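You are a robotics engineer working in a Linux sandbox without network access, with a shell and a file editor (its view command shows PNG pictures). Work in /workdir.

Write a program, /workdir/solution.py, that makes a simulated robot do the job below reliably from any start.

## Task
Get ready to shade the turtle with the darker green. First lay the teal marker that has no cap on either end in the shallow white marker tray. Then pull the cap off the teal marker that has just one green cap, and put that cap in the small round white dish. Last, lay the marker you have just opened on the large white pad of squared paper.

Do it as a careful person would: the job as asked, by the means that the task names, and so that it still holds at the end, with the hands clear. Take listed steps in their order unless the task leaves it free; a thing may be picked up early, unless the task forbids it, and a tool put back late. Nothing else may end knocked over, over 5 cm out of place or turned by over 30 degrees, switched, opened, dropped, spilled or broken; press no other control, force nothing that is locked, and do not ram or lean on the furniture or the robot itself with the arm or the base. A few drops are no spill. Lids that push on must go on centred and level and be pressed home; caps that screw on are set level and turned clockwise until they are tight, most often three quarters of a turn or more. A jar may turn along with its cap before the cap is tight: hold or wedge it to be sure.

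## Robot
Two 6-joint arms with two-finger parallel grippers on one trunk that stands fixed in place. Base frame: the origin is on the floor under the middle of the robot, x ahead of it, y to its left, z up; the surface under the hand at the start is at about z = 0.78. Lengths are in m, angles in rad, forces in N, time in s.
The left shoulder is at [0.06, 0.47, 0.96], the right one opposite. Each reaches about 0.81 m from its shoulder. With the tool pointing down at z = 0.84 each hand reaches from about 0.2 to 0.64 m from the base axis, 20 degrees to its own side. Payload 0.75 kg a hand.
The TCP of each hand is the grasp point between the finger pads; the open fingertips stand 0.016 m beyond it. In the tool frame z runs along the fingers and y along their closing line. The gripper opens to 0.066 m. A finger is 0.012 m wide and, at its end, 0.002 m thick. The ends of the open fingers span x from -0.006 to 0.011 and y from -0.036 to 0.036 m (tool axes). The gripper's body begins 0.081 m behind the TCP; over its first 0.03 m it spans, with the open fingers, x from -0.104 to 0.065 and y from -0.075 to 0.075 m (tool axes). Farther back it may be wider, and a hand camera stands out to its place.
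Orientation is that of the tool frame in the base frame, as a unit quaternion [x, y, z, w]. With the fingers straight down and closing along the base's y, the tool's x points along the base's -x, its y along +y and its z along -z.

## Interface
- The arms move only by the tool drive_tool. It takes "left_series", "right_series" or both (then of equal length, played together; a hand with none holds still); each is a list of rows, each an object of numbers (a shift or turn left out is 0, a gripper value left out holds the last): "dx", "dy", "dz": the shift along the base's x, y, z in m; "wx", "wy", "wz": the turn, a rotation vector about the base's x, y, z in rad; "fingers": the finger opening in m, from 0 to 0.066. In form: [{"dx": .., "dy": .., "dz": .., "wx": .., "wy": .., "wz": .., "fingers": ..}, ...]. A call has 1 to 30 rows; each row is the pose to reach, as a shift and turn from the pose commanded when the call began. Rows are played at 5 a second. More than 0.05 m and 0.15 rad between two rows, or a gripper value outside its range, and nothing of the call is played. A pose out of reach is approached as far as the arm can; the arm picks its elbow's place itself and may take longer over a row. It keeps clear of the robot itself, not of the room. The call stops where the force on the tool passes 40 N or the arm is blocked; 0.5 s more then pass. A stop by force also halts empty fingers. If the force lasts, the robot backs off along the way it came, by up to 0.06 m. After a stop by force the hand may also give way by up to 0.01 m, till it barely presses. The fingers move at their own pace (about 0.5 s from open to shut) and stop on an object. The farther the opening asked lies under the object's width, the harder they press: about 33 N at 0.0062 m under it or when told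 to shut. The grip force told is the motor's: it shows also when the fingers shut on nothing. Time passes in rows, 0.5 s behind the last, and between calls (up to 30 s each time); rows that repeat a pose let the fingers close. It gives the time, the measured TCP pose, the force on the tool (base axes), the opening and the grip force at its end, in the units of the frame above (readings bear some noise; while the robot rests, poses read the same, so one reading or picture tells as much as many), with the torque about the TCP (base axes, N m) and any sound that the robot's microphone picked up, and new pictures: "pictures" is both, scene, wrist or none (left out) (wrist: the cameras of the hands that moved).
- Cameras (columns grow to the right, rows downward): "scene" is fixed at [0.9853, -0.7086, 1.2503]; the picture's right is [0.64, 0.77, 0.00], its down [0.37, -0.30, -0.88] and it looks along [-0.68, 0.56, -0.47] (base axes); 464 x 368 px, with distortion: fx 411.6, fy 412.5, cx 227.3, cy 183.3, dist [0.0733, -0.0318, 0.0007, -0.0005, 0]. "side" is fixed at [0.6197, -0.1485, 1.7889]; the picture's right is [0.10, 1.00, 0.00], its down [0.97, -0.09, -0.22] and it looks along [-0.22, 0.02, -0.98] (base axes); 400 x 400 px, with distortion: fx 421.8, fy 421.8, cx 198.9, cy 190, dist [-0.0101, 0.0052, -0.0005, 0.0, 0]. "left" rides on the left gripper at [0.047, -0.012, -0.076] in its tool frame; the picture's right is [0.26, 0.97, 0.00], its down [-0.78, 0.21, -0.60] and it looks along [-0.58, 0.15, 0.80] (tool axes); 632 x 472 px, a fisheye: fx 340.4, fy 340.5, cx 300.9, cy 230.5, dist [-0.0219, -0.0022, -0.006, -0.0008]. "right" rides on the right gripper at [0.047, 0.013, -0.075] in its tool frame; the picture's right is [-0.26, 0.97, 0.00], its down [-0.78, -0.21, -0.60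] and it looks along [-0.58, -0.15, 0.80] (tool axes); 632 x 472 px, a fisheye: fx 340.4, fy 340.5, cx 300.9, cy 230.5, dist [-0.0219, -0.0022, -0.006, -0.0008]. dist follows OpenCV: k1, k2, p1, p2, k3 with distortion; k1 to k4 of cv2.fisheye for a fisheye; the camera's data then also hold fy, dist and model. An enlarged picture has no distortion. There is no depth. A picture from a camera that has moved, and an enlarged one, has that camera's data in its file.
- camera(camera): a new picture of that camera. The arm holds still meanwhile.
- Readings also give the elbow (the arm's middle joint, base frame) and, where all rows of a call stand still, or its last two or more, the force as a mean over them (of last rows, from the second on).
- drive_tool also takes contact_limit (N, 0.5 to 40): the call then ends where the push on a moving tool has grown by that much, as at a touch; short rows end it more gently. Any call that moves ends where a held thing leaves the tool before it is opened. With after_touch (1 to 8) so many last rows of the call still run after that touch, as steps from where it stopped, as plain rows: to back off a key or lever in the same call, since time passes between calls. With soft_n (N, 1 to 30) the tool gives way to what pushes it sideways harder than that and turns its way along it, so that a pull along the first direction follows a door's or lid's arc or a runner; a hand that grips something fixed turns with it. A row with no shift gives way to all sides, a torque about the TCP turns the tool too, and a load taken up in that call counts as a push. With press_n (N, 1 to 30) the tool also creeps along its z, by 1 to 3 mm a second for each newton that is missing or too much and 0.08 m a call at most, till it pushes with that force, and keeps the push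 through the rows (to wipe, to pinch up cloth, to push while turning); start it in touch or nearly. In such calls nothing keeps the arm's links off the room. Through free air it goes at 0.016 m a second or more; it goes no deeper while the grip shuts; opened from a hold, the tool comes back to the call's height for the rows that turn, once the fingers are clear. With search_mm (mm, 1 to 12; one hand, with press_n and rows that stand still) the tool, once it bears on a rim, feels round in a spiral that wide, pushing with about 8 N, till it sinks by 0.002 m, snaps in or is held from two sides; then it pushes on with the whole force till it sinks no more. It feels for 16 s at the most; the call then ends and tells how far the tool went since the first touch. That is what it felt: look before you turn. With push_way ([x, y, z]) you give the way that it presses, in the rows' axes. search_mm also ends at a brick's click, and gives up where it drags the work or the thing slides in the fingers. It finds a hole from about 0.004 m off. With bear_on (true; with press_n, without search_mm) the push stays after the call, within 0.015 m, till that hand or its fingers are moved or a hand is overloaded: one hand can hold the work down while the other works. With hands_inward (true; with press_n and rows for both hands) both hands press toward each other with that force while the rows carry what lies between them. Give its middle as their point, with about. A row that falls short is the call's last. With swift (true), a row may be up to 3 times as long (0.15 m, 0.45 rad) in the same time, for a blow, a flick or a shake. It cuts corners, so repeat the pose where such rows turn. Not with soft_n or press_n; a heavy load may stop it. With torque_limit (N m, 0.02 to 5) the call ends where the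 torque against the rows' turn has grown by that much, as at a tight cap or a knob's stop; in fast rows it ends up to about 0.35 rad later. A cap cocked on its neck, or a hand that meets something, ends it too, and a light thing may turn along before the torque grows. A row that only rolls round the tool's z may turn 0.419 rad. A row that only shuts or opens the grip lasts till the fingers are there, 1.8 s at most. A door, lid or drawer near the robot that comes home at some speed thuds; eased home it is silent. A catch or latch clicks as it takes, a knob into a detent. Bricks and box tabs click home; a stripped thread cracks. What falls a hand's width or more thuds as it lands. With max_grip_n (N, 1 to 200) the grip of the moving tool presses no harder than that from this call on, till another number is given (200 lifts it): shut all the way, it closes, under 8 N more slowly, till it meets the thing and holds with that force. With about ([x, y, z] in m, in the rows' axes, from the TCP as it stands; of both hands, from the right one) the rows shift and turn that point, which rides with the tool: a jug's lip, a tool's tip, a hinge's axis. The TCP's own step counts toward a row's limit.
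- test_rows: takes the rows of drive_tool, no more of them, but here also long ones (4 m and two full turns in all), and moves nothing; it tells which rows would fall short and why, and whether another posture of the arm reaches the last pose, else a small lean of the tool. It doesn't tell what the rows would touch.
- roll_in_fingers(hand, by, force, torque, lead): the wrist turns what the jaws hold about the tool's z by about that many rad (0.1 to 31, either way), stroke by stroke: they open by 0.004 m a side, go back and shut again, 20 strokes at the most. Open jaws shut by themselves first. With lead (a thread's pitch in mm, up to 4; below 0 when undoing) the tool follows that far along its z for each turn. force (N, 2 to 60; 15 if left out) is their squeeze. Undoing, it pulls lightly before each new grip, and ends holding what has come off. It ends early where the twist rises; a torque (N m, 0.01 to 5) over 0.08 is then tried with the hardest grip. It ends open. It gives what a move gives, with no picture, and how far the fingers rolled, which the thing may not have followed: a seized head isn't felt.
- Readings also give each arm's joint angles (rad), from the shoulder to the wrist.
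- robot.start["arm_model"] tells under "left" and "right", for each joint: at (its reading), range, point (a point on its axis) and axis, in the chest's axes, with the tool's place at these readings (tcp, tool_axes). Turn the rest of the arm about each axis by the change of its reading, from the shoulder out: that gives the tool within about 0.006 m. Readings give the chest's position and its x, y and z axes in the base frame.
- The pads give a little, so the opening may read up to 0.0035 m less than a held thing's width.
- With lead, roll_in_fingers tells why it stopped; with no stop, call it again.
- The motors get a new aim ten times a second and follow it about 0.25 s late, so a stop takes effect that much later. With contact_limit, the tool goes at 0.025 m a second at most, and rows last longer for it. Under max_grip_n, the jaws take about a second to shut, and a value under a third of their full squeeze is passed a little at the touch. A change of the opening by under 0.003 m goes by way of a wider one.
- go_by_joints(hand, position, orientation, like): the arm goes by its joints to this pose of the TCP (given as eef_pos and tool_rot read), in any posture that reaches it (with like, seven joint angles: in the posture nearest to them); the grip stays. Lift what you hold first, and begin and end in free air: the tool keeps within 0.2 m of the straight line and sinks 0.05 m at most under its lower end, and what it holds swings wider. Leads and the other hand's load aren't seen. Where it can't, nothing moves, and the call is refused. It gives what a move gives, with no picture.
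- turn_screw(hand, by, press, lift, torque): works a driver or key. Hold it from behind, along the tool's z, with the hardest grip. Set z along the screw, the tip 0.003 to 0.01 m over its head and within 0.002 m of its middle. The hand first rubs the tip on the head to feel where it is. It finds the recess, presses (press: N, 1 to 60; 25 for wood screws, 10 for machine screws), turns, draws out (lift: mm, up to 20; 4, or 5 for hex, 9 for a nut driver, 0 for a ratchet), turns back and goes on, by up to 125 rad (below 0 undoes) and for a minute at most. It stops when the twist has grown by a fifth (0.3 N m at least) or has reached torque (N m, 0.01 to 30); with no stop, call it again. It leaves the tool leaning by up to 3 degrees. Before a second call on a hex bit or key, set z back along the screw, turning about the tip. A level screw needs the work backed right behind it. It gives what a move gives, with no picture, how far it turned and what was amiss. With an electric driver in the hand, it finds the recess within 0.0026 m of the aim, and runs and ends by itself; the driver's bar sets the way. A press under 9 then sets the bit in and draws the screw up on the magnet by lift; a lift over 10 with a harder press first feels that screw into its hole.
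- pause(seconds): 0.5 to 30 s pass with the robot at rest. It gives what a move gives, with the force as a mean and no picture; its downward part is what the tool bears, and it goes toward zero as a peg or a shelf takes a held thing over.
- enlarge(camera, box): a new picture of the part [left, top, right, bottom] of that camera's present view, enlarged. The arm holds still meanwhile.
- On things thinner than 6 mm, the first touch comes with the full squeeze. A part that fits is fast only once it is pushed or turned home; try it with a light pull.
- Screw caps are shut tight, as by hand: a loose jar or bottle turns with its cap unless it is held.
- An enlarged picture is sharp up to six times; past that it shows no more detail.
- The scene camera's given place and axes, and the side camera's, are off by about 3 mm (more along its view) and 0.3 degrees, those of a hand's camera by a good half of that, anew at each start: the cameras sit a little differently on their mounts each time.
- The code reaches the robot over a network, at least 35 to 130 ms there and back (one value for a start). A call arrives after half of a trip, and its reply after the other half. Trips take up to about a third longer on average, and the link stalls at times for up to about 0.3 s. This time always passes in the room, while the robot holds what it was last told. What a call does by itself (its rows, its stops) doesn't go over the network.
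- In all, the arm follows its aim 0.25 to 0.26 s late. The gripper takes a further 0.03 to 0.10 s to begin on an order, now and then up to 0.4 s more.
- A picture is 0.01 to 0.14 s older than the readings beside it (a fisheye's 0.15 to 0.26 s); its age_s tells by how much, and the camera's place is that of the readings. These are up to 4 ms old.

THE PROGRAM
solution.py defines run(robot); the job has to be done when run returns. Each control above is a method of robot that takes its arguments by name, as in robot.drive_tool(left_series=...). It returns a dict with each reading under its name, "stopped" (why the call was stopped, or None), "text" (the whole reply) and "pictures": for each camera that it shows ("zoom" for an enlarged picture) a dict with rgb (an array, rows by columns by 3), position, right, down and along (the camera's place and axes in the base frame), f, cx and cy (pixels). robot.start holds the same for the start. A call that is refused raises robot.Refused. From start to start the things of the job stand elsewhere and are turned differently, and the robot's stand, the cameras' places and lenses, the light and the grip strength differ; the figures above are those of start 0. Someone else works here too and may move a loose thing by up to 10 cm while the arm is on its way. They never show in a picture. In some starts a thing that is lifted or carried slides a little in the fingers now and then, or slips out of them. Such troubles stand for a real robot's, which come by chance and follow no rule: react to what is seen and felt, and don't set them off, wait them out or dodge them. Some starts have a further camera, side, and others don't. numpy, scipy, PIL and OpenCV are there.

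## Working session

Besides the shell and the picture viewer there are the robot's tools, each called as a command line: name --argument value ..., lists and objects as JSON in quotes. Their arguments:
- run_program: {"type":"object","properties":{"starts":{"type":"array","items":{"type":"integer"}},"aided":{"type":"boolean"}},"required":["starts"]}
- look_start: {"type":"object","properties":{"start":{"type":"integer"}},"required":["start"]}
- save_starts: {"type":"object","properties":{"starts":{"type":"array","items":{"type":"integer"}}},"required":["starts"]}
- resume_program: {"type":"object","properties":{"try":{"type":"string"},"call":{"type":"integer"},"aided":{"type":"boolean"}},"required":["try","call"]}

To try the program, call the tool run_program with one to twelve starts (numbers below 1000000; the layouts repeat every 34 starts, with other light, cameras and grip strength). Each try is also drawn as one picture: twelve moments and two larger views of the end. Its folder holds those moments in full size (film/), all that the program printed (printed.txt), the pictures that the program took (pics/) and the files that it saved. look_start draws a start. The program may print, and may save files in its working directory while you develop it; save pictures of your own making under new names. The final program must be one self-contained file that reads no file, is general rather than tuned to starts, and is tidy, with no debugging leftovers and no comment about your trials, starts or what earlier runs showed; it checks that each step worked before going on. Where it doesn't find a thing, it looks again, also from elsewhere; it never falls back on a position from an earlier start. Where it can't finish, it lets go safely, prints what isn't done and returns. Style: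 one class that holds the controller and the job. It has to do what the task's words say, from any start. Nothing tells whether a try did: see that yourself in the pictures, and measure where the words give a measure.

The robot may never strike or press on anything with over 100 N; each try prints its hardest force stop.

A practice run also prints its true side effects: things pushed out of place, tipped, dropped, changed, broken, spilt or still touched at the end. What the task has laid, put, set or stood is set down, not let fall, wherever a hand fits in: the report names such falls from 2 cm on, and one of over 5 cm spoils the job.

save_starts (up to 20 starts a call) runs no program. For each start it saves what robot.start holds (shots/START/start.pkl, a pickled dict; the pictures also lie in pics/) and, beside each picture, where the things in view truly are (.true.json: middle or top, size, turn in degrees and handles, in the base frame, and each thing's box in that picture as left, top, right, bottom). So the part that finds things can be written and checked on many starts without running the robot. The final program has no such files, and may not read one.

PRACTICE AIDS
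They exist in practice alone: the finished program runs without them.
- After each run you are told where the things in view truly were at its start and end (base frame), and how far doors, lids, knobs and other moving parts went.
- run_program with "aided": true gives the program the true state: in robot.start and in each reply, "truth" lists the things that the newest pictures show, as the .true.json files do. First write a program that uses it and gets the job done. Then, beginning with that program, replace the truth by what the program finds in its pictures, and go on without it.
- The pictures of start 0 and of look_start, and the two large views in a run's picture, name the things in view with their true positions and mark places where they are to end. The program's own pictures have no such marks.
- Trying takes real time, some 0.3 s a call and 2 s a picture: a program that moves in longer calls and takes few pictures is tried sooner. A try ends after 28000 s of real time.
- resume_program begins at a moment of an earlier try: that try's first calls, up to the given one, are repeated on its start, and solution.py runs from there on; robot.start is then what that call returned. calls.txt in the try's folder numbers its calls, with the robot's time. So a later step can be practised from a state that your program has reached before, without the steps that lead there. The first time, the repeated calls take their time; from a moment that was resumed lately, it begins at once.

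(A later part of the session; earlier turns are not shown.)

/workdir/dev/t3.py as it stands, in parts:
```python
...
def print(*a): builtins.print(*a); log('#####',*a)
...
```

run_program --starts '[2,4,5,6,7,8,9,10,11,12,13,14]' --aided true

```text
start 2: the program ran to its end; ended at 4942 s after 1840 calls; force stops 0; side effects: none; picture: runs/010_start2/film.png
truly, at the start (base frame, m): light green marker middle [0.32, -0.235, 0.786], turned 0.0 degrees; marker tray top [0.33, -0.47, 0.782], turned 90.0 degrees; dark green marker middle [0.4, -0.115, 0.787], turned 0.0 degrees; dark green brush tip cap middle [0.4, -0.068, 0.787], turned 0.0 degrees; bead dish top [0.257, 0.011, 0.787], turned -6.0 degrees; grid paper pad middle [0.533, -0.29, 0.782], turned -92.0 degrees; spray button middle [0.53, 0.325, 0.892], slid to -0.0 (shut 0.0, open 0.006); gift box lid middle [0.525, 0.49, 0.816], turned -84.0 degrees; gift box middle [0.525, 0.49, 0.8], turned -84.0 degrees; stamp cleaner spray middle [0.53, 0.325, 0.83], turned -90.0 degrees; sky blue marker middle [0.313, -0.472, 0.791], turned 89.0 degrees; sky blue brush tip cap middle [0.266, -0.471, 0.791], turned 89.0 degrees; sky blue fine tip cap middle [0.39, -0.473, 0.791], turned -91.0 degrees; marker tray middle [0.33, -0.47, 0.786], turned 90.0 degrees; pink marker middle [0.315, -0.511, 0.791], turned 90.0 degrees; pink brush tip cap middle [0.268, -0.511, 0.791], turned 90.0 degrees
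truly, at the end (base frame, m): light green marker middle [0.319, -0.236, 0.786], turned 0.0 degrees; marker tray top [0.33, -0.47, 0.782], turned 90.0 degrees; dark green marker middle [0.4, -0.115, 0.787], turned 0.0 degrees; dark green brush tip cap middle [0.4, -0.068, 0.787], turned 0.0 degrees; bead dish top [0.257, 0.011, 0.787], turned -6.0 degrees; grid paper pad middle [0.533, -0.29, 0.782], turned -92.0 degrees; spray button middle [0.53, 0.325, 0.892], slid to -0.0 (shut 0.0, open 0.006); sky blue fine tip cap middle [0.39, -0.473, 0.791], turned -91.0 degrees; sky blue marker middle [0.313, -0.472, 0.791], turned 89.0 degrees; pink fine tip cap middle [0.392, -0.511, 0.791], turned -90.0 degrees; marker tray middle [0.33, -0.47, 0.786], turned 90.0 degrees; pink marker middle [0.315, -0.511, 0.791], turned 90.0 degrees; sky blue brush tip cap middle [0.266, -0.471, 0.791], turned 89.0 degrees; yellow fine tip cap middle [0.394, -0.549, 0.791], turned -89.0 degrees; stamp cleaner spray middle [0.53, 0.325, 0.83], turned -90.0 degrees; yellow marker middle [0.317, -0.55, 0.791], turned 91.0 degrees
truly, parts that move: spray button slides from 0 (shut) to 6 (open) mm: -0 at the start, -0 to -0 on the way, -0 at the end
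Setback: the right hand can't settle on the tray.
Setback: the right hand can't settle on the tray.
Setback: the right hand can't settle on the tray.
Setback: the right hand can't settle on the tray.
Setback: the right hand can't settle on the tray.
Setback: the right hand can't settle on the tray.
Setback: the right hand can't settle on the tray.
Setback: the right hand can't settle on the tray.
Giving up: too many setbacks.
Not done: lay the bare marker in the tray; pull the cap off the other marker; put the cap in the dish; lay the opened marker on the pad.

start 4: the program ran to its end; ended at 559 s after 225 calls; force stops 0; side effects: none; picture: runs/010_start4/film.png
truly, at the start (base frame, m): light green marker middle [0.37, -0.185, 0.786], turned 0.0 degrees; marker tray top [0.38, -0.42, 0.782], turned 90.0 degrees; dark green marker middle [0.45, -0.065, 0.787], turned 0.0 degrees; dark green brush tip cap middle [0.45, -0.018, 0.787], turned 0.0 degrees; bead dish top [0.404, 0.088, 0.787], turned 81.0 degrees; grid paper pad middle [0.608, -0.192, 0.782], turned 68.0 degrees; sky blue marker middle [0.363, -0.422, 0.791], turned 89.0 degrees; marker tray middle [0.38, -0.42, 0.786], turned 90.0 degrees; sky blue fine tip cap middle [0.44, -0.423, 0.791], turned -91.0 degrees; sky blue brush tip cap middle [0.316, -0.421, 0.791], turned 89.0 degrees; pink marker middle [0.365, -0.461, 0.791], turned 90.0 degrees; pink brush tip cap middle [0.318, -0.461, 0.791], turned 90.0 degrees; pink fine tip cap middle [0.442, -0.461, 0.791], turned -90.0 degrees; yellow marker middle [0.367, -0.5, 0.791], turned 91.0 degrees; yellow fine tip cap middle [0.444, -0.499, 0.791], turned -89.0 degrees; yellow brush tip cap middle [0.32, -0.501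, 0.791], turned 91.0 degrees
truly, at the end (base frame, m): light green marker middle [0.394, -0.369, 0.79], turned -90.0 degrees; marker tray top [0.38, -0.42, 0.782], turned 90.0 degrees; dark green marker middle [0.653, -0.166, 0.79], turned -75.0 degrees; dark green brush tip cap middle [0.405, 0.086, 0.794], turned 0.0 degrees; bead dish top [0.404, 0.088, 0.787], turned 81.0 degrees; grid paper pad middle [0.608, -0.192, 0.782], turned 68.0 degrees; sky blue marker middle [0.363, -0.422, 0.791], turned 89.0 degrees; sky blue fine tip cap middle [0.439, -0.423, 0.791], turned -91.0 degrees; pink marker middle [0.365, -0.461, 0.791], turned 90.0 degrees; marker tray middle [0.38, -0.42, 0.786], turned 90.0 degrees; sky blue brush tip cap middle [0.316, -0.421, 0.791], turned 89.0 degrees; pink fine tip cap middle [0.441, -0.461, 0.791], turned -90.0 degrees; pink brush tip cap middle [0.318, -0.461, 0.791], turned 90.0 degrees; yellow marker middle [0.367, -0.5, 0.791], turned 91.0 degrees; yellow fine tip cap middle [0.443, -0.499, 0.791], turned -89.0 degrees; yellow brush tip cap middle [0.32, -0.501, 0.791], turned 91.0 degrees
truly, parts that move: spray button slides from 0 (shut) to 6 (open) mm: -0 at the start, -0 to -0 on the way, -0 at the end; turtle stamp case lid turns from 0 (shut) to 178 (open) degrees: -0 at the start, -0 to -0 on the way, -0 at the end
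The job is done.

start 5: the program ran to its end; ended at 331 s after 146 calls; force stops 0; side effects: none; picture: runs/010_start5/film.png
truly, at the start (base frame, m): light green marker middle [0.32, -0.185, 0.786], turned 0.0 degrees; marker tray top [0.33, -0.42, 0.782], turned 90.0 degrees; dark green marker middle [0.4, -0.065, 0.787], turned 0.0 degrees; dark green brush tip cap middle [0.4, -0.018, 0.787], turned 0.0 degrees; bead dish top [0.409, 0.152, 0.787], turned 13.0 degrees; grid paper pad middle [0.536, -0.26, 0.782], turned -2.0 degrees; bead dish middle [0.409, 0.152, 0.797], turned 13.0 degrees; stamp scrubber middle [0.525, 0.24, 0.786], turned -88.0 degrees; sky blue marker middle [0.313, -0.422, 0.791], turned 89.0 degrees; sky blue brush tip cap middle [0.266, -0.421, 0.791], turned 89.0 degrees; marker tray middle [0.33, -0.42, 0.786], turned 90.0 degrees; sky blue fine tip cap middle [0.39, -0.423, 0.791], turned -91.0 degrees; light green fine tip cap middle [0.642, 0.003, 0.787], turned 61.0 degrees; pink marker middle [0.315, -0.461, 0.791], turned 90.0 degrees; turtle card strip middle [0.503, -0.265, 0.784]; pink brush tip cap middle [0.268, -0.461, 0.791], turned 90.0 degrees
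truly, at the end (base frame, m): light green marker middle [0.343, -0.369, 0.79], turned -90.0 degrees; marker tray top [0.33, -0.42, 0.782], turned 90.0 degrees; dark green marker middle [0.398, -0.064, 0.786], turned 1.0 degrees; dark green brush tip cap middle [0.408, 0.152, 0.794], turned 1.0 degrees; bead dish top [0.408, 0.152, 0.787], turned 13.0 degrees; grid paper pad middle [0.536, -0.26, 0.782], turned -2.0 degrees; sky blue fine tip cap middle [0.39, -0.423, 0.791], turned -91.0 degrees; spray button middle [0.53, 0.375, 0.892], slid to -0.0 (shut 0.0, open 0.006); pink fine tip cap middle [0.392, -0.461, 0.791], turned -90.0 degrees; sky blue marker middle [0.313, -0.422, 0.791], turned 89.0 degrees; pink marker middle [0.315, -0.461, 0.791], turned 90.0 degrees; yellow fine tip cap middle [0.394, -0.499, 0.791], turned -89.0 degrees; marker tray middle [0.33, -0.42, 0.786], turned 90.0 degrees; yellow marker middle [0.317, -0.5, 0.791], turned 91.0 degrees; sky blue brush tip cap middle [0.266, -0.421, 0.791], turned 89.0 degrees; pink brush tip cap middle [0.268, -0.461, 0.791], turned 90.0 degrees
truly, parts that move: spray button slides from 0 (shut) to 6 (open) mm: -0 at the start, -0 to -0 on the way, -0 at the end; turtle stamp case lid turns from 0 (shut) to 178 (open) degrees: -0 at the start, -0 to -0 on the way, -0 at the end
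Setback: row 5 steps farther than a row can; nothing moved.
Setback: row 5 steps farther than a row can; nothing moved.
Setback: row 5 steps farther than a row can; nothing moved.
Setback: row 5 steps farther than a row can; nothing moved.
Setback: row 5 steps farther than a row can; nothing moved.
Setback: row 5 steps farther than a row can; nothing moved.
Setback: row 5 steps farther than a row can; nothing moved.
Setback: row 5 steps farther than a row can; nothing moved.
Giving up: too many setbacks.
Not done: lay the opened marker on the pad.

start 6: the program ran to its end; ended at 376 s after 158 calls; force stops 0; side effects: none; picture: runs/010_start6/film.png
truly, at the start (base frame, m): light green marker middle [0.32, -0.185, 0.786], turned 0.0 degrees; marker tray top [0.33, -0.42, 0.782], turned 90.0 degrees; dark green marker middle [0.4, -0.065, 0.787], turned 0.0 degrees; dark green brush tip cap middle [0.4, -0.018, 0.787], turned 0.0 degrees; bead dish top [0.365, 0.19, 0.787], turned -148.0 degrees; grid paper pad middle [0.553, -0.204, 0.782], turned -107.0 degrees; bead dish middle [0.365, 0.19, 0.797], turned -148.0 degrees; sky blue marker middle [0.313, -0.422, 0.791], turned 89.0 degrees; sky blue brush tip cap middle [0.266, -0.421, 0.791], turned 89.0 degrees; marker tray middle [0.33, -0.42, 0.786], turned 90.0 degrees; sky blue fine tip cap middle [0.39, -0.423, 0.791], turned -91.0 degrees; pink marker middle [0.315, -0.461, 0.791], turned 90.0 degrees; pink brush tip cap middle [0.268, -0.461, 0.791], turned 90.0 degrees; pink fine tip cap middle [0.392, -0.461, 0.791], turned -90.0 degrees; yellow marker middle [0.317, -0.5, 0.791], turned 91.0 degrees; yellow brush tip cap middle [0.27, -0.501, 0.791], turned 91.0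 degrees
truly, at the end (base frame, m): light green marker middle [0.346, -0.365, 0.79], turned -90.0 degrees; marker tray top [0.33, -0.42, 0.782], turned 90.0 degrees; dark green marker middle [0.524, -0.226, 0.79], turned -161.0 degrees; dark green brush tip cap middle [0.366, 0.189, 0.794], turned 1.0 degrees; bead dish top [0.365, 0.19, 0.787], turned -148.0 degrees; grid paper pad middle [0.553, -0.204, 0.782], turned -107.0 degrees; sky blue fine tip cap middle [0.39, -0.423, 0.791], turned -91.0 degrees; pink fine tip cap middle [0.392, -0.461, 0.791], turned -90.0 degrees; sky blue marker middle [0.313, -0.422, 0.791], turned 89.0 degrees; spray button middle [0.53, 0.375, 0.892], slid to -0.0 (shut 0.0, open 0.006); pink marker middle [0.315, -0.461, 0.791], turned 90.0 degrees; marker tray middle [0.33, -0.42, 0.786], turned 90.0 degrees; yellow fine tip cap middle [0.394, -0.499, 0.791], turned -89.0 degrees; bead dish middle [0.365, 0.19, 0.797], turned -148.0 degrees; yellow marker middle [0.317, -0.5, 0.791], turned 91.0 degrees; sky blue brush tip cap middle [0.266, -0.421, 0.791], turned 89.0 degrees
truly, parts that move: spray button slides from 0 (shut) to 6 (open) mm: -0 at the start, -0 to -0 on the way, -0 at the end; turtle stamp case lid turns from 0 (shut) to 178 (open) degrees: -0 at the start, -0 to -0 on the way, -0 at the end
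The job is done.

start 7: the program ran to its end; ended at 394 s after 171 calls; force stops 0; side effects: none; picture: runs/010_start7/film.png
truly, at the start (base frame, m): light green marker middle [0.37, -0.185, 0.786], turned 0.0 degrees; marker tray top [0.38, -0.42, 0.782], turned 90.0 degrees; dark green marker middle [0.45, -0.065, 0.787], turned 0.0 degrees; dark green brush tip cap middle [0.45, -0.018, 0.787], turned 0.0 degrees; bead dish top [0.357, 0.19, 0.787], turned 97.0 degrees; grid paper pad middle [0.629, -0.346, 0.782], turned 100.0 degrees; bead dish middle [0.357, 0.19, 0.797], turned 97.0 degrees; stamp scrubber middle [0.575, 0.24, 0.786], turned -88.0 degrees; sky blue brush tip cap middle [0.316, -0.421, 0.791], turned 89.0 degrees; light green fine tip cap middle [0.692, 0.003, 0.787], turned 61.0 degrees; sky blue marker middle [0.363, -0.422, 0.791], turned 89.0 degrees; marker tray middle [0.38, -0.42, 0.786], turned 90.0 degrees; pink brush tip cap middle [0.318, -0.461, 0.791], turned 90.0 degrees; dark green fine tip cap middle [0.72, 0.05, 0.797], turned -90.0 degrees; thanks stamp middle [0.695, 0.135, 0.789], turned -82.0 degrees; sky blue fine tip cap middle [0.44, -0.423, 0.791], turned -91.0 degrees
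truly, at the end (base frame, m): light green marker middle [0.395, -0.367, 0.79], turned -87.0 degrees; marker tray top [0.38, -0.42, 0.782], turned 90.0 degrees; dark green marker middle [0.668, -0.332, 0.79], turned -135.0 degrees; dark green brush tip cap middle [0.358, 0.191, 0.794], turned 1.0 degrees; bead dish top [0.357, 0.19, 0.787], turned 97.0 degrees; grid paper pad middle [0.629, -0.346, 0.782], turned 100.0 degrees; sky blue marker middle [0.363, -0.422, 0.791], turned 89.0 degrees; sky blue fine tip cap middle [0.44, -0.423, 0.791], turned -91.0 degrees; pink marker middle [0.365, -0.461, 0.791], turned 90.0 degrees; marker tray middle [0.38, -0.42, 0.786], turned 90.0 degrees; sky blue brush tip cap middle [0.316, -0.421, 0.791], turned 89.0 degrees; pink fine tip cap middle [0.442, -0.461, 0.791], turned -90.0 degrees; bead dish middle [0.357, 0.19, 0.797], turned 97.0 degrees; pink brush tip cap middle [0.318, -0.461, 0.791], turned 90.0 degrees; yellow marker middle [0.367, -0.5, 0.791], turned 91.0 degrees; yellow fine tip cap middle [0.444, -0.499, 0.791], turned -89.0 degrees
truly, parts that move: spray button slides from 0 (shut) to 6 (open) mm: -0 at the start, -0 to -0 on the way, -0 at the end; turtle stamp case lid turns from 0 (shut) to 178 (open) degrees: -0 at the start, -0 to -0 on the way, -0 at the end; square punch lever turns from 0 (shut) to 20 (open) degrees: -0 at the start, -0 to -0 on the way, -0 at the end; square punch ram slides from 0 (shut) to 8 (open) mm: -0 at the start, -0 to -0 on the way, -0 at the end
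The job is done.

start 8: the program ran to its end; ended at 1096 s after 436 calls; force stops 6, the hardest at 48 N; side effects: light green marker was let fall 2 cm into its place; picture: runs/010_start8/film.png
truly, at the start (base frame, m): light green marker middle [0.32, -0.135, 0.786], turned 0.0 degrees; marker tray top [0.33, -0.37, 0.782], turned 90.0 degrees; dark green marker middle [0.4, -0.015, 0.787], turned 0.0 degrees; dark green brush tip cap middle [0.4, 0.032, 0.787], turned 0.0 degrees; bead dish top [0.272, 0.043, 0.787], turned -73.0 degrees; grid paper pad middle [0.548, -0.161, 0.782], turned 165.0 degrees; bead dish middle [0.272, 0.043, 0.797], turned -73.0 degrees; sky blue marker middle [0.313, -0.372, 0.791], turned 89.0 degrees; sky blue fine tip cap middle [0.39, -0.373, 0.791], turned -91.0 degrees; marker tray middle [0.33, -0.37, 0.786], turned 90.0 degrees; sky blue brush tip cap middle [0.266, -0.371, 0.791], turned 89.0 degrees; pink marker middle [0.315, -0.411, 0.791], turned 90.0 degrees; pink fine tip cap middle [0.392, -0.411, 0.791], turned -90.0 degrees; pink brush tip cap middle [0.268, -0.411, 0.791], turned 90.0 degrees; yellow marker middle [0.317, -0.45, 0.791], turned 91.0 degrees; yellow fine tip cap middle [0.394, -0.449, 0.791], turned -89.0 degrees
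truly, at the end (base frame, m): light green marker middle [0.308, -0.351, 0.792], turned -91.0 degrees; marker tray top [0.33, -0.37, 0.782], turned 90.0 degrees; dark green marker middle [0.4, -0.015, 0.787], turned 0.0 degrees; dark green brush tip cap middle [0.4, 0.032, 0.787], turned 0.0 degrees; bead dish top [0.272, 0.043, 0.787], turned -73.0 degrees; grid paper pad middle [0.548, -0.161, 0.782], turned 165.0 degrees; pink fine tip cap middle [0.392, -0.411, 0.791], turned -90.0 degrees; sky blue fine tip cap middle [0.389, -0.373, 0.791], turned -92.0 degrees; yellow fine tip cap middle [0.394, -0.448, 0.791], turned -89.0 degrees; pink marker middle [0.315, -0.411, 0.791], turned 90.0 degrees; yellow marker middle [0.317, -0.45, 0.791], turned 91.0 degrees; sky blue marker middle [0.312, -0.371, 0.791], turned 88.0 degrees; marker tray middle [0.33, -0.37, 0.786], turned 90.0 degrees; spray button middle [0.53, 0.425, 0.892], slid to -0.0 (shut 0.0, open 0.006); pink brush tip cap middle [0.269, -0.411, 0.791], turned 90.0 degrees; yellow brush tip cap middle [0.271, -0.451, 0.791], turned 91.0 degrees
truly, parts that move: spray button slides from 0 (shut) to 6 (open) mm: -0 at the start, -0 to -0 on the way, -0 at the end
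Setback: the right hand can't settle on the tray.
   STOP call 260 695.3 stopped in row 13 (right hand): the held thing left the tool; the commanded pose is now the measured one
The bare marker has slipped out of the right hand.
Setback: a move was cut short.
   STOP call 294 775.7 stopped in row 6 (right hand): the force on the tool passed its limit at 40 N (the readings are from after the stop); the commanded pose is now the me
Setback: a move was cut short.
   STOP call 328 856.1 stopped in row 6 (right hand): the force on the tool passed its limit at 45 N (the readings are from after the stop); the commanded pose is now the me
Setback: a move was cut short.
   STOP call 347 891.6 stopped in row 6 (right hand): the force on the tool passed its limit at 40 N (the readings are from after the stop); the commanded pose is now the me
Setback: a move was cut short.
   STOP call 366 928.2 stopped in row 6 (right hand): the force on the tool passed its limit at 40 N (the readings are from after the stop); the commanded pose is now the me
Setback: a move was cut short.
   STOP call 399 1007.0 stopped in row 6 (right hand): the force on the tool passed its limit at 46 N (the readings are from after the stop); the commanded pose is now the me
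Setback: a move was cut short.
   STOP call 432 1084.2 stopped in row 6 (right hand): the force on the tool passed its limit at 48 N (the readings are from after the stop); the commanded pose is now the me
Setback: a move was cut short.
Giving up: too many setbacks.
Not done: lay the bare marker in the tray; pull the cap off the other marker; put the cap in the dish; lay the opened marker on the pad.

start 9: the program ran to its end; ended at 300 s after 141 calls; force stops 0; side effects: none; picture: runs/010_start9/film.png
truly, at the start (base frame, m): light green marker middle [0.37, -0.185, 0.786], turned 0.0 degrees; marker tray top [0.38, -0.42, 0.782], turned 90.0 degrees; dark green marker middle [0.45, -0.065, 0.787], turned 0.0 degrees; dark green brush tip cap middle [0.45, -0.018, 0.787], turned 0.0 degrees; bead dish top [0.328, 0.139, 0.787], turned 163.0 degrees; grid paper pad middle [0.607, -0.267, 0.782], turned -67.0 degrees; bead dish middle [0.328, 0.139, 0.797], turned 163.0 degrees; sky blue marker middle [0.363, -0.422, 0.791], turned 89.0 degrees; sky blue fine tip cap middle [0.44, -0.423, 0.791], turned -91.0 degrees; sky blue brush tip cap middle [0.316, -0.421, 0.791], turned 89.0 degrees; marker tray middle [0.38, -0.42, 0.786], turned 90.0 degrees; pink marker middle [0.365, -0.461, 0.791], turned 90.0 degrees; pink fine tip cap middle [0.442, -0.461, 0.791], turned -90.0 degrees; pink brush tip cap middle [0.318, -0.461, 0.791], turned 90.0 degrees; stamp scrubber middle [0.575, 0.24, 0.786], turned -88.0 degrees; yellow marker middle [0.367, -0.5, 0.791], turned 91.0 degrees
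truly, at the end (base frame, m): light green marker middle [0.398, -0.368, 0.79], turned -91.0 degrees; marker tray top [0.38, -0.42, 0.782], turned 90.0 degrees; dark green marker middle [0.454, -0.062, 0.786], turned 0.0 degrees; dark green brush tip cap middle [0.328, 0.137, 0.794], turned 0.0 degrees; bead dish top [0.328, 0.139, 0.787], turned 163.0 degrees; grid paper pad middle [0.607, -0.267, 0.782], turned -67.0 degrees; sky blue marker middle [0.363, -0.422, 0.791], turned 89.0 degrees; pink marker middle [0.365, -0.461, 0.791], turned 90.0 degrees; sky blue fine tip cap middle [0.44, -0.423, 0.791], turned -91.0 degrees; marker tray middle [0.38, -0.42, 0.786], turned 90.0 degrees; sky blue brush tip cap middle [0.316, -0.421, 0.791], turned 89.0 degrees; pink fine tip cap middle [0.442, -0.461, 0.791], turned -90.0 degrees; pink brush tip cap middle [0.318, -0.461, 0.791], turned 90.0 degrees; yellow marker middle [0.367, -0.5, 0.791], turned 91.0 degrees; yellow fine tip cap middle [0.444, -0.499, 0.791], turned -89.0 degrees; yellow brush tip cap middle [0.32, -0.501, 0.791], turned 91.0 degrees
truly, parts that move: spray button slides from 0 (shut) to 6 (open) mm: -0 at the start, -0 to -0 on the way, -0 at the end
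Setback: row 14 steps farther than a row can; nothing moved.
Setback: row 14 steps farther than a row can; nothing moved.
Setback: row 14 steps farther than a row can; nothing moved.
Setback: row 14 steps farther than a row can; nothing moved.
Setback: row 14 steps farther than a row can; nothing moved.
Setback: row 14 steps farther than a row can; nothing moved.
Setback: row 14 steps farther than a row can; nothing moved.
Setback: row 14 steps farther than a row can; nothing moved.
Giving up: too many setbacks.
Not done: lay the opened marker on the pad.

start 10: the program ran to its end; ended at 377 s after 164 calls; force stops 0; side effects: none; picture: runs/010_start10/film.png
truly, at the start (base frame, m): light green marker middle [0.32, -0.185, 0.786], turned 0.0 degrees; marker tray top [0.33, -0.42, 0.782], turned 90.0 degrees; dark green marker middle [0.4, -0.065, 0.787], turned 0.0 degrees; dark green brush tip cap middle [0.4, -0.018, 0.787], turned 0.0 degrees; bead dish top [0.259, 0.045, 0.787], turned -164.0 degrees; grid paper pad middle [0.573, -0.29, 0.782], turned -84.0 degrees; bead dish middle [0.259, 0.045, 0.797], turned -164.0 degrees; sky blue fine tip cap middle [0.39, -0.423, 0.791], turned -91.0 degrees; sky blue marker middle [0.313, -0.422, 0.791], turned 89.0 degrees; pink fine tip cap middle [0.392, -0.461, 0.791], turned -90.0 degrees; marker tray middle [0.33, -0.42, 0.786], turned 90.0 degrees; pink marker middle [0.315, -0.461, 0.791], turned 90.0 degrees; yellow fine tip cap middle [0.394, -0.499, 0.791], turned -89.0 degrees; sky blue brush tip cap middle [0.266, -0.421, 0.791], turned 89.0 degrees; yellow marker middle [0.317, -0.5, 0.791], turned 91.0 degrees; pink brush tip cap middle [0.268, -0.461, 0.791], turned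 90.0 degrees
truly, at the end (base frame, m): light green marker middle [0.346, -0.367, 0.79], turned -90.0 degrees; marker tray top [0.33, -0.42, 0.782], turned 90.0 degrees; dark green marker middle [0.558, -0.324, 0.79], turned -138.0 degrees; dark green brush tip cap middle [0.26, 0.044, 0.794], turned 3.0 degrees; bead dish top [0.259, 0.045, 0.787], turned -164.0 degrees; grid paper pad middle [0.573, -0.29, 0.782], turned -84.0 degrees; spray button middle [0.53, 0.375, 0.892], slid to -0.0 (shut 0.0, open 0.006); sky blue fine tip cap middle [0.39, -0.423, 0.791], turned -91.0 degrees; pink fine tip cap middle [0.392, -0.461, 0.791], turned -90.0 degrees; sky blue marker middle [0.313, -0.422, 0.791], turned 89.0 degrees; pink marker middle [0.315, -0.461, 0.791], turned 90.0 degrees; marker tray middle [0.33, -0.42, 0.786], turned 90.0 degrees; yellow fine tip cap middle [0.394, -0.499, 0.791], turned -89.0 degrees; yellow marker middle [0.317, -0.5, 0.791], turned 91.0 degrees; sky blue brush tip cap middle [0.266, -0.421, 0.791], turned 89.0 degrees; pink brush tip cap middle [0.268, -0.461, 0.791], turned 90.0 degrees
truly, parts that move: spray button slides from 0 (shut) to 6 (open) mm: -0 at the start, -0 to -0 on the way, -0 at the end; turtle stamp case lid turns from 0 (shut) to 178 (open) degrees: -0 at the start, -0 to -0 on the way, -0 at the end; square punch ram slides from 0 (shut) to 8 (open) mm: -0 at the start, -0 to -0 on the way, -0 at the end
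The job is done.

start 11: the program ran to its end; ended at 377 s after 166 calls; force stops 0; side effects: none; picture: runs/010_start11/film.png
truly, at the start (base frame, m): light green marker middle [0.32, -0.135, 0.786], turned 0.0 degrees; marker tray top [0.33, -0.37, 0.782], turned 90.0 degrees; dark green marker middle [0.4, -0.015, 0.787], turned 0.0 degrees; dark green brush tip cap middle [0.4, 0.032, 0.787], turned 0.0 degrees; bead dish top [0.256, 0.209, 0.787], turned -9.0 degrees; grid paper pad middle [0.544, -0.136, 0.782], turned 92.0 degrees; bead dish middle [0.256, 0.209, 0.797], turned -9.0 degrees; sky blue marker middle [0.313, -0.372, 0.791], turned 89.0 degrees; sky blue fine tip cap middle [0.39, -0.373, 0.791], turned -91.0 degrees; marker tray middle [0.33, -0.37, 0.786], turned 90.0 degrees; sky blue brush tip cap middle [0.266, -0.371, 0.791], turned 89.0 degrees; pink marker middle [0.315, -0.411, 0.791], turned 90.0 degrees; pink fine tip cap middle [0.392, -0.411, 0.791], turned -90.0 degrees; pink brush tip cap middle [0.268, -0.411, 0.791], turned 90.0 degrees; turtle card strip middle [0.551, -0.169, 0.784]; yellow marker middle [0.317, -0.45, 0.791], turned 91.0 degrees
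truly, at the end (base frame, m): light green marker middle [0.345, -0.317, 0.79], turned -90.0 degrees; marker tray top [0.33, -0.37, 0.782], turned 90.0 degrees; dark green marker middle [0.588, -0.112, 0.79], turned -21.0 degrees; dark green brush tip cap middle [0.256, 0.21, 0.794], turned -1.0 degrees; bead dish top [0.256, 0.209, 0.787], turned -9.0 degrees; grid paper pad middle [0.544, -0.136, 0.782], turned 92.0 degrees; pink fine tip cap middle [0.392, -0.411, 0.791], turned -90.0 degrees; sky blue fine tip cap middle [0.39, -0.373, 0.791], turned -91.0 degrees; yellow fine tip cap middle [0.394, -0.449, 0.791], turned -89.0 degrees; pink marker middle [0.315, -0.411, 0.791], turned 90.0 degrees; yellow marker middle [0.317, -0.45, 0.791], turned 91.0 degrees; sky blue marker middle [0.313, -0.372, 0.791], turned 89.0 degrees; marker tray middle [0.33, -0.37, 0.786], turned 90.0 degrees; bead dish middle [0.256, 0.209, 0.797], turned -9.0 degrees; pink brush tip cap middle [0.268, -0.411, 0.791], turned 90.0 degrees; yellow brush tip cap middle [0.27, -0.451, 0.791], turned 91.0 degrees
truly, parts that move: spray button slides from 0 (shut) to 6 (open) mm: -0 at the start, -0 to -0 on the way, -0 at the end; turtle stamp case lid turns from 0 (shut) to 178 (open) degrees: -0 at the start, -0 to -0 on the way, -0 at the end
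The job is done.

start 12: the program ran to its end; ended at 372 s after 158 calls; force stops 0; side effects: none; picture: runs/010_start12/film.png
truly, at the start (base frame, m): light green marker middle [0.32, -0.185, 0.786], turned 0.0 degrees; marker tray top [0.33, -0.42, 0.782], turned 90.0 degrees; dark green marker middle [0.4, -0.065, 0.787], turned 0.0 degrees; dark green brush tip cap middle [0.4, -0.018, 0.787], turned 0.0 degrees; bead dish top [0.319, 0.154, 0.787], turned 136.0 degrees; grid paper pad middle [0.55, -0.161, 0.782], turned -91.0 degrees; bead dish middle [0.319, 0.154, 0.797], turned 136.0 degrees; sky blue fine tip cap middle [0.39, -0.423, 0.791], turned -91.0 degrees; sky blue marker middle [0.313, -0.422, 0.791], turned 89.0 degrees; marker tray middle [0.33, -0.42, 0.786], turned 90.0 degrees; pink fine tip cap middle [0.392, -0.461, 0.791], turned -90.0 degrees; sky blue brush tip cap middle [0.266, -0.421, 0.791], turned 89.0 degrees; pink marker middle [0.315, -0.461, 0.791], turned 90.0 degrees; pink brush tip cap middle [0.268, -0.461, 0.791], turned 90.0 degrees; yellow fine tip cap middle [0.394, -0.499, 0.791], turned -89.0 degrees; yellow marker middle [0.317, -0.5, 0.791], turned 91.0 degrees
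truly, at the end (base frame, m): light green marker middle [0.344, -0.368, 0.79], turned -90.0 degrees; marker tray top [0.33, -0.42, 0.782], turned 90.0 degrees; dark green marker middle [0.529, -0.192, 0.79], turned -144.0 degrees; dark green brush tip cap middle [0.32, 0.155, 0.794], turned 1.0 degrees; bead dish top [0.322, 0.155, 0.787], turned 137.0 degrees; grid paper pad middle [0.55, -0.161, 0.782], turned -91.0 degrees; sky blue fine tip cap middle [0.39, -0.423, 0.791], turned -91.0 degrees; pink fine tip cap middle [0.392, -0.461, 0.791], turned -90.0 degrees; sky blue marker middle [0.313, -0.422, 0.791], turned 89.0 degrees; pink marker middle [0.315, -0.461, 0.791], turned 90.0 degrees; marker tray middle [0.33, -0.42, 0.786], turned 90.0 degrees; yellow fine tip cap middle [0.394, -0.499, 0.791], turned -89.0 degrees; yellow marker middle [0.317, -0.5, 0.791], turned 91.0 degrees; sky blue brush tip cap middle [0.266, -0.421, 0.791], turned 89.0 degrees; bead dish middle [0.322, 0.155, 0.797], turned 137.0 degrees; pink brush tip cap middle [0.268, -0.461, 0.791], turned 90.0 degrees
truly, parts that move: spray button slides from 0 (shut) to 6 (open) mm: -0 at the start, -0 to -0 on the way, -0 at the end; turtle stamp case lid turns from 0 (shut) to 178 (open) degrees: -0 at the start, -0 to -0 on the way, -0 at the end
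The job is done.

start 13: the program ran to its end; ended at 4949 s after 1909 calls; force stops 0; side effects: marker light was dropped, not set down; light green marker was let fall 16 cm into its place; picture: runs/010_start13/film.png
truly, at the start (base frame, m): light green marker middle [0.32, -0.185, 0.786], turned 0.0 degrees; marker tray top [0.33, -0.42, 0.782], turned 90.0 degrees; dark green marker middle [0.4, -0.065, 0.787], turned 0.0 degrees; dark green brush tip cap middle [0.4, -0.018, 0.787], turned 0.0 degrees; bead dish top [0.296, 0.154, 0.787], turned 108.0 degrees; grid paper pad middle [0.583, -0.33, 0.782], turned 115.0 degrees; bead dish middle [0.296, 0.154, 0.797], turned 108.0 degrees; sky blue fine tip cap middle [0.39, -0.423, 0.791], turned -91.0 degrees; sky blue marker middle [0.313, -0.422, 0.791], turned 89.0 degrees; marker tray middle [0.33, -0.42, 0.786], turned 90.0 degrees; sky blue brush tip cap middle [0.266, -0.421, 0.791], turned 89.0 degrees; pink fine tip cap middle [0.392, -0.461, 0.791], turned -90.0 degrees; pink marker middle [0.315, -0.461, 0.791], turned 90.0 degrees; pink brush tip cap middle [0.268, -0.461, 0.791], turned 90.0 degrees; yellow fine tip cap middle [0.394, -0.499, 0.791], turned -89.0 degrees; yellow marker middle [0.317, -0.5, 0.791], turned 91.0 degrees
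truly, at the end (base frame, m): light green marker middle [0.407, -0.387, 0.797], turned -179.0 degrees; marker tray top [0.333, -0.424, 0.782], turned 89.0 degrees; dark green marker middle [0.4, -0.065, 0.787], turned 0.0 degrees; dark green brush tip cap middle [0.4, -0.018, 0.787], turned 0.0 degrees; bead dish top [0.296, 0.154, 0.787], turned 108.0 degrees; grid paper pad middle [0.583, -0.33, 0.782], turned 115.0 degrees; sky blue fine tip cap middle [0.392, -0.427, 0.791], turned -92.0 degrees; spray button middle [0.53, 0.375, 0.892], slid to -0.0 (shut 0.0, open 0.006); pink fine tip cap middle [0.394, -0.464, 0.791], turned -90.0 degrees; sky blue marker middle [0.315, -0.425, 0.791], turned 88.0 degrees; pink marker middle [0.317, -0.464, 0.791], turned 90.0 degrees; marker tray middle [0.333, -0.424, 0.786], turned 89.0 degrees; yellow fine tip cap middle [0.396, -0.502, 0.791], turned -89.0 degrees; yellow marker middle [0.319, -0.503, 0.791], turned 91.0 degrees; sky blue brush tip cap middle [0.269, -0.423, 0.791], turned 88.0 degrees; bead dish middle [0.296, 0.154, 0.797], turned 108.0 degrees
truly, parts that move: spray button slides from 0 (shut) to 6 (open) mm: -0 at the start, -0 to -0 on the way, -0 at the end
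   STOP call 134 393.4 stopped in row 9 (right hand): the held thing left the tool; the commanded pose is now the measured one
The bare marker has slipped out of the right hand.
Setback: a move was cut short.
Setback: the right hand can't settle on the tray.
Setback: the right hand can't settle on the tray.
Setback: the right hand can't settle on the tray.
Setback: the right hand can't settle on the tray.
Setback: the right hand can't settle on the tray.
Setback: the right hand can't settle on the tray.
Setback: the right hand can't settle on the tray.
Giving up: too many setbacks.
Not done: lay the bare marker in the tray; pull the cap off the other marker; put the cap in the dish; lay the opened marker on the pad.

start 14: the program ran to its end; ended at 382 s after 157 calls; force stops 0; side effects: none; picture: runs/010_start14/film.png
truly, at the start (base frame, m): light green marker middle [0.32, -0.235, 0.786], turned 0.0 degrees; marker tray top [0.33, -0.47, 0.782], turned 90.0 degrees; dark green marker middle [0.4, -0.115, 0.787], turned 0.0 degrees; dark green brush tip cap middle [0.4, -0.068, 0.787], turned 0.0 degrees; bead dish top [0.333, 0.108, 0.787], turned -128.0 degrees; grid paper pad middle [0.563, -0.313, 0.782], turned -159.0 degrees; bead dish middle [0.333, 0.108, 0.797], turned -128.0 degrees; sky blue marker middle [0.313, -0.472, 0.791], turned 89.0 degrees; sky blue brush tip cap middle [0.266, -0.471, 0.791], turned 89.0 degrees; marker tray middle [0.33, -0.47, 0.786], turned 90.0 degrees; pink marker middle [0.315, -0.511, 0.791], turned 90.0 degrees; sky blue fine tip cap middle [0.39, -0.473, 0.791], turned -91.0 degrees; pink brush tip cap middle [0.268, -0.511, 0.791], turned 90.0 degrees; pink fine tip cap middle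 [0.392, -0.511, 0.791], turned -90.0 degrees; yellow marker middle [0.317, -0.55, 0.791], turned 91.0 degrees; yellow brush tip cap middle [0.27, -0.551, 0.791], turned 91.0 degrees
truly, at the end (base frame, m): light green marker middle [0.342, -0.416, 0.79], turned -90.0 degrees; marker tray top [0.33, -0.47, 0.782], turned 90.0 degrees; dark green marker middle [0.544, -0.28, 0.79], turned -35.0 degrees; dark green brush tip cap middle [0.334, 0.108, 0.794], turned 0.0 degrees; bead dish top [0.333, 0.108, 0.787], turned -128.0 degrees; grid paper pad middle [0.564, -0.313, 0.782], turned -159.0 degrees; spray button middle [0.53, 0.325, 0.892], slid to -0.0 (shut 0.0, open 0.006); sky blue fine tip cap middle [0.39, -0.473, 0.791], turned -91.0 degrees; sky blue marker middle [0.313, -0.472, 0.791], turned 89.0 degrees; pink fine tip cap middle [0.392, -0.511, 0.791], turned -90.0 degrees; marker tray middle [0.33, -0.47, 0.786], turned 90.0 degrees; pink marker middle [0.315, -0.511, 0.791], turned 90.0 degrees; sky blue brush tip cap middle [0.266, -0.471, 0.791], turned 89.0 degrees; yellow fine tip cap middle [0.394, -0.549, 0.791], turned -89.0 degrees; yellow marker middle [0.317, -0.55, 0.791], turned 91.0 degrees; pink brush tip cap middle [0.268, -0.511, 0.791], turned 90.0 degrees
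truly, parts that move: spray button slides from 0 (shut) to 6 (open) mm: -0 at the start, -0 to -0 on the way, -0 at the end; turtle stamp case lid turns from 0 (shut) to 178 (open) degrees: -0 at the start, -0 to -0 on the way, -0 at the end
The job is done.
```

```bash
cd /workdir/runs; grep -n "fingers right 0.0 " 010_start2/log.txt | head -1; awk '/fingers right 0.0 /{f=1} f' 010_start2/log.txt | cut -c1-150 | sed 's/ off .*//' | head -48
```

```text
84:   fingers right 0.0 0.0125 24.1
   fingers right 0.0 0.0125 24.1
   move right [ 316.5 -250.1  824. ] yaw -90 err [ 0.9  0.1 -2. ] 0.7 F [-1.3, -2.7, -9.5] op 0.0125 t 113.0
look 12 right call 43 [ 317.4 -249.4  822.4] [52.0, 0.18, 0.67]
  grip right bare marker [12] OK m0.83 s0.60 shift [-3.  -0.8  2.1] rot [-0.  -1.4  0.1] pitch 2.1 ERR [-3.3  3.2  1. ] true yaw 0.0 tilt 91
   move right [ 323.6 -423.3  824. ] yaw 180 err [-0.9  1.1 -0.1] 0.7 F [14.5, 2.5, -5.3] op 0.0125 t 120.2
look 13 right call 46 [ 322.  -422.4  824.6] [37.0, 0.23, 2.44]
  grip right bare marker [13] OK m0.49 s0.61 shift [-2.2 -0.7  2. ] rot [ 0.  -0.4  0. ] pitch -1.1 ERR [-0.4  0.6  1. ] true yaw -90.0 tilt 88
      cand [ 326.5 -470.7  791. ] 91 m0.61 s0.94 no checked
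      cand [ 289.3 -471.3  791. ] -90 m0.31 s0.80 no checked
      cand [ 327.4 -551.8  791. ] -89 m0.23 s0.95 no checked
      cand [ 325.2 -388.2  791. ] 90 m0.23 s0.99 no checked
      cand [ 375.  -472.8  791. ] 89 m0.24 s0.96 no checked
  identify tray [13, 14] 0.14 26.6s NOT FOUND
   move right [ 396.7 -503.9  824. ] yaw -180 err [ 1.6 -1.3  2. ] 0.5 F [-15.7, 2.1, 0.7] op 0.0125 t 130.6
look 15 right call 50 [ 398.6 -505.9  826.3] [40.0, 0.31, 4.66]
  grip right bare marker [15] OK m0.57 s0.56 shift [ 0.8 -0.7  2. ] rot [-0.   0.4  0.9] pitch -2.1 ERR [-1.8  1.1  0.9] true yaw -90.0 tilt 88
      cand [ 325.2 -470.   791. ] 90 m0.58 s0.96 no checked
      cand [ 364.8 -470.3  791. ] 90 m0.32 s0.97 no checked
      cand [ 293.6 -472.1  791. ] 92 m0.32 s0.83 no checked
      cand [ 328.3 -553.6  791. ] -88 m0.11 s0.98 no checked
      cand [ 325.2 -396.3  791. ] 90 m0.26 s0.96 no checked
  identify tray [15, 16] 0.14 20.6s NOT FOUND
   move right [ 266.2 -445.   824. ] yaw -180 err [-0.4  0.5 -0.9] 0.6 F [13.3, 0.1, -5.1] op 0.0125 t 141.7
look 17 right call 54 [ 266.  -444.   822.7] [40.0, 0.27, 0.62]
  grip right bare marker [17] OK m0.67 s0.58 shift [ 1.5 -0.4  1.5] rot [-0.   2.9  0.8] pitch -4.2 ERR [-3.1 -0.2  1.3] true yaw -89.0 tilt 88
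      cand [ 327.1 -472.7  791. ] 89 m0.58 s0.97 no checked
      cand [ 326.8 -394.3  791. ] 91 m0.28 s0.99 no checked
      cand [ 325.8 -513.8  791. ] -92 m0.27 s1.00 no checked
      cand [ 245.9 -485.3  791. ] -78 m0.21 s0.74 no checked
  identify tray [17, 18] 0.14 21.9s NOT FOUND
      cand [ 325.2 -473.4  791. ] 90 m0.57 s0.93 no checked
      cand [ 537.2 -256.2  791. ] 88 m0.61 s0.99 no checked
      cand [ 535.4 -299.2  791. ] -92 m0.54 s0.98 no checked
      cand [ 325.2 -403.7  791. ] 90 m0.28 s0.96 no checked
      cand [ 366.1 -472.5  791. ] 91 m0.26 s0.93 no checked
      cand [ 326.5 -549.   791. ] -89 m0.14 s1.00 no checked
      cand [ 493.  -137.9  791. ] 1 m0.18 s1.01 no checked
      cand [ 459. -270.  791.] 179 m0.17 s0.99 no checked
  identify tray [19] 0.3 18.6s NOT FOUND
      cand [ 552.1 -271.6  791. ] -2 m0.61 s0.63 no checked
      cand [ 493.  -135.5  791. ] 1 m0.18 s1.01 no checked
      cand [ 459.  -268.5  791. ] 179 m0.16 s0.98 no checked
      cand [ 325.2 -404.6  791. ] 90 m0.25 s0.96 no checked
      cand [ 554.  -225.4  791. ] -2 m0.26 s0.67 no checked
      cand [478.2 -85.2 791. ] 90 m0.15 s1.01 no checked
      cand [ 536.4 -300.2  791. ] 88 m0.50 s0.64 no checked
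      cand [ 308.  -145.7  791. ] 86 m0.18 s0.80 no checked
  identify tray [20] 0.3 16.6s NOT FOUND
```

```bash
cd /workdir/runs && for s in 5 9; do awk '/step \(.right., .opened/{f=1} f' 010_start$s/log.txt | cut -c1-170 | head -5; done
```

```text
=== step ('right', 'opened marker', 'pad')
   move right [ 562.7 -287.6  824.3] yaw 124 err [ 0.2 -0.3 -3.3] 0.6 F [-30.8, -4.6, 1.1] op 0.0122 t 289.4
look 39 right call 129 [ 563.1 -288.2  819.5] [39.0, 0.26, 5.33] off [-0.1 -0.  -0.2  0.   2.3  0.9] loc [-0.3 -0.  -1.2]
  grip right opened marker [39] OK m0.54 s0.64 shift [-0.8 -0.2 -1.7] rot [-0.   4.1  1.3] pitch -1.8 ERR [-6.  -0.2 -1.3] true yaw 34.0 tilt 88
      cand [ 529.3 -262.6  784. ] -2 m0.76 s0.86 likely checked
=== step ('right', 'opened marker', 'pad')
   TEXT right hand out of reach, approached as far as the arm can: row 20 (row 20: the arm is stretched; short by 0.011 m and 0.052 rad)
   move right [ 578.6 -291.5  824.4] yaw -31 err [-115.2  123.5   32.6] 142.3 F [18.2, 11.6, -4.8] op 0.0119 t 268.0
##### Setback: row 14 steps farther than a row can; nothing moved.
   move right [ 578.6 -291.5  824.4] yaw -31 err [-115.2  123.5   32.6] 142.3 F [18.2, 11.6, -4.8] op 0.0119 t 268.0
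```

```bash
cd /workdir/runs && for s in 8 13; do echo == $s; grep -v cand 010_start$s/log.txt | grep -B7 -A9 "STOP.*held" | cut -c1-170 | sed 's/ off .*//'; done; grep -h "TRUTH-MOVED" 010_start{4,5,6,7,9,10,11,12,14}/log.txt | python3 -c "
import sys,re
for l in sys.stdin:
    a,b=[eval(x) for x in re.findall(r'\[.*?\]',l)]
    if ((a[0]-b[0])**2+(a[1]-b[1])**2)**.5>.012 and a[2]<.795 and b[2]<.795: print(l.strip())
"
```

```text
== 8
look 131 right call 254 [ 327.7 -317.   826.3] [46.0, 0.28, 0.29]
  grip right bare marker [131] OK m0.49 s0.67 shift [ 2.9  0.1 -5.7] rot [-0.1  7.9  0.8] pitch 0.2 ERR [-5.1 -0.2  5. ] true yaw -91.0 tilt 95
  identify tray [131, 132] 0.14 4.5s NOT FOUND
   move right [ 397.2 -401.4  824. ] yaw 179 err [ 0.2 -1.9  1.5] 0.4 F [-15.0, -1.0, 2.0] op 0.012 t 684.3
look 133 right call 258 [ 397.2 -403.5  825.4] [74.0, 0.21, 0.18]
  grip right bare marker [133] OK m0.55 s0.66 shift [ 2.9  0.1 -5.7] rot [-0.1  7.9  1.2] pitch -0.1 ERR [-6.6 -0.6  5.1] true yaw -91.0 tilt 95
  identify tray [133, 134] 0.14 5.8s NOT FOUND
#####    STOP call 260 695.3 stopped in row 13 (right hand): the held thing left the tool; the commanded pose is now the measured one
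##### The bare marker has slipped out of the right hand.
   move right [ 268.4 -339.   824. ] yaw 179 err [13.3 -7.1 -1.6] 0.4 F [-10.7, -2.6, 2.1] op 0.0 t 696.9
##### Setback: a move was cut short.
   move right [ 277.3 -346.   887.5] yaw -180 err [ 1.6 -1.5 -3.9] 0.8 F [12.3, 4.1, -4.6] op 0.0 t 700.1
   fingers right 0.066 0.0662 0.0
look 135 right call 265 [ 278.3 -347.6  883.8] [141.0, 0.29, 0.09]
  identify bare marker [135] 0.14 0.8s FOUND m0.52 s0.92 ERR [-4.9 -1.  -1.5] true yaw -91.0 tilt 94
look 136 right call 267 [ 277.8 -347.8  883.8] [141.0, 0.26, 0.1]
  identify tray [136, 137] 0.14 4.0s NOT FOUND
== 13
  identify tray [57, 58] 0.14 4.7s NOT FOUND
  identify tray [59] 0.3 4.1s NOT FOUND
  identify tray [60] 0.3 3.5s NOT FOUND
  identify tray [61] 0.3 7.1s NOT FOUND
   move right [ 380. -410. 1040.] yaw -170 err [1.3 1.4 1.6] 0.6 F [-15.5, -1.9, -7.5] op 0.0122 t 385.1
look 62 right call 133 [ 381.3 -408.9 1041.7] [209.0, 0.32, 0.5]
  identify tray [62] 0.3 2.4s FOUND m0.81 s0.75 ERR [1.  3.7 5. ] true yaw 90.0 tilt 0
#####    STOP call 134 393.4 stopped in row 9 (right hand): the held thing left the tool; the commanded pose is now the measured one
##### The bare marker has slipped out of the right hand.
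   move right [ 333.4 -364.9  830.5] yaw 179 err [ 29.  -26.9 127.7] 8.7 F [-4.9, -0.6, -5.1] op 0.0001 t 395.0
##### Setback: a move was cut short.
   move right [ 359.8 -391.1  895.5] yaw -173 err [ 1.3 -1.5  4. ] 0.4 F [0.6, 0.2, 4.9] op 0.0001 t 397.6
   move right [ 359.8 -391.1  887.5] yaw -173 err [-0.3  1.2  0.5] 0.4 F [0.4, -0.9, 6.0] op 0.0001 t 399.4
   fingers right 0.066 0.0658 0.0
look 63 right call 140 [ 359.2 -389.7  886.8] [111.0, 0.28, 0.46]
  identify bare marker [63] 0.14 1.3s FOUND m0.56 s0.97 ERR [ 4.6  3.9 -8.5] true yaw -87.0 tilt 83
look 64 right call 142 [ 358.9 -389.7  886.6] [112.0, 0.29, 0.36]
```

```bash
cd /workdir/runs && for s in 4 5 6 7 9 10 11 12 14; do echo == $s $(tail -n1 010_start$s/log.txt | cut -c1-9) $(grep -m1 "fingers right 0.0 " 010_start$s/log.txt); awk '/=== step/{f=1} f' 010_start$s/log.txt | grep -E "NOT FOUND|BAD" | cut -c1-110 | head -8; done
```

```text
== 4 real 1377 fingers right 0.0 0.0121 33.3
  identify tray [13, 14] 0.14 25.3s NOT FOUND
  identify tray [15, 16] 0.14 15.6s NOT FOUND
  identify tray [17, 18] 0.14 20.1s NOT FOUND
  identify tray [19] 0.3 13.0s NOT FOUND
  identify tray [23, 24] 0.14 23.5s NOT FOUND
  identify tray [25, 26] 0.14 21.6s NOT FOUND
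  identify tray [27, 28] 0.14 18.6s NOT FOUND
  identify tray [29] 0.3 10.6s NOT FOUND
== 5 real 942. fingers right 0.0 0.0123 30.0
== 6 real 1012 fingers right 0.0 0.0124 27.6
== 7 real 1029 fingers right 0.0 0.0123 33.4
  identify pad [39, 40] 0.14 16.8s NOT FOUND
== 9 real 754. fingers right 0.0 0.0122 28.8
== 10 real 1065 fingers right 0.0 0.0122 32.4
== 11 real 1045 fingers right 0.0 0.0125 24.2
  grip right opened marker [39] BAD m0.50 s0.61 shift [2.1 0.2 0.4] rot [-0.   2.3  1.1] pitch -1.4 ERR [ 2.1 
  grip right opened marker [41] BAD m0.48 s0.61 shift [2.1 0.2 0.4] rot [-0.   2.3  1.1] pitch -0.9 ERR [ 1.9 
  grip right opened marker [43] BAD m0.48 s0.60 shift [2.1 0.2 0.4] rot [-0.   2.3  1.1] pitch -1.4 ERR [ 2.7 
== 12 real 1046 fingers right 0.0 0.0125 23.2
== 14 real 1083 fingers right 0.0 0.0119 32.7
```

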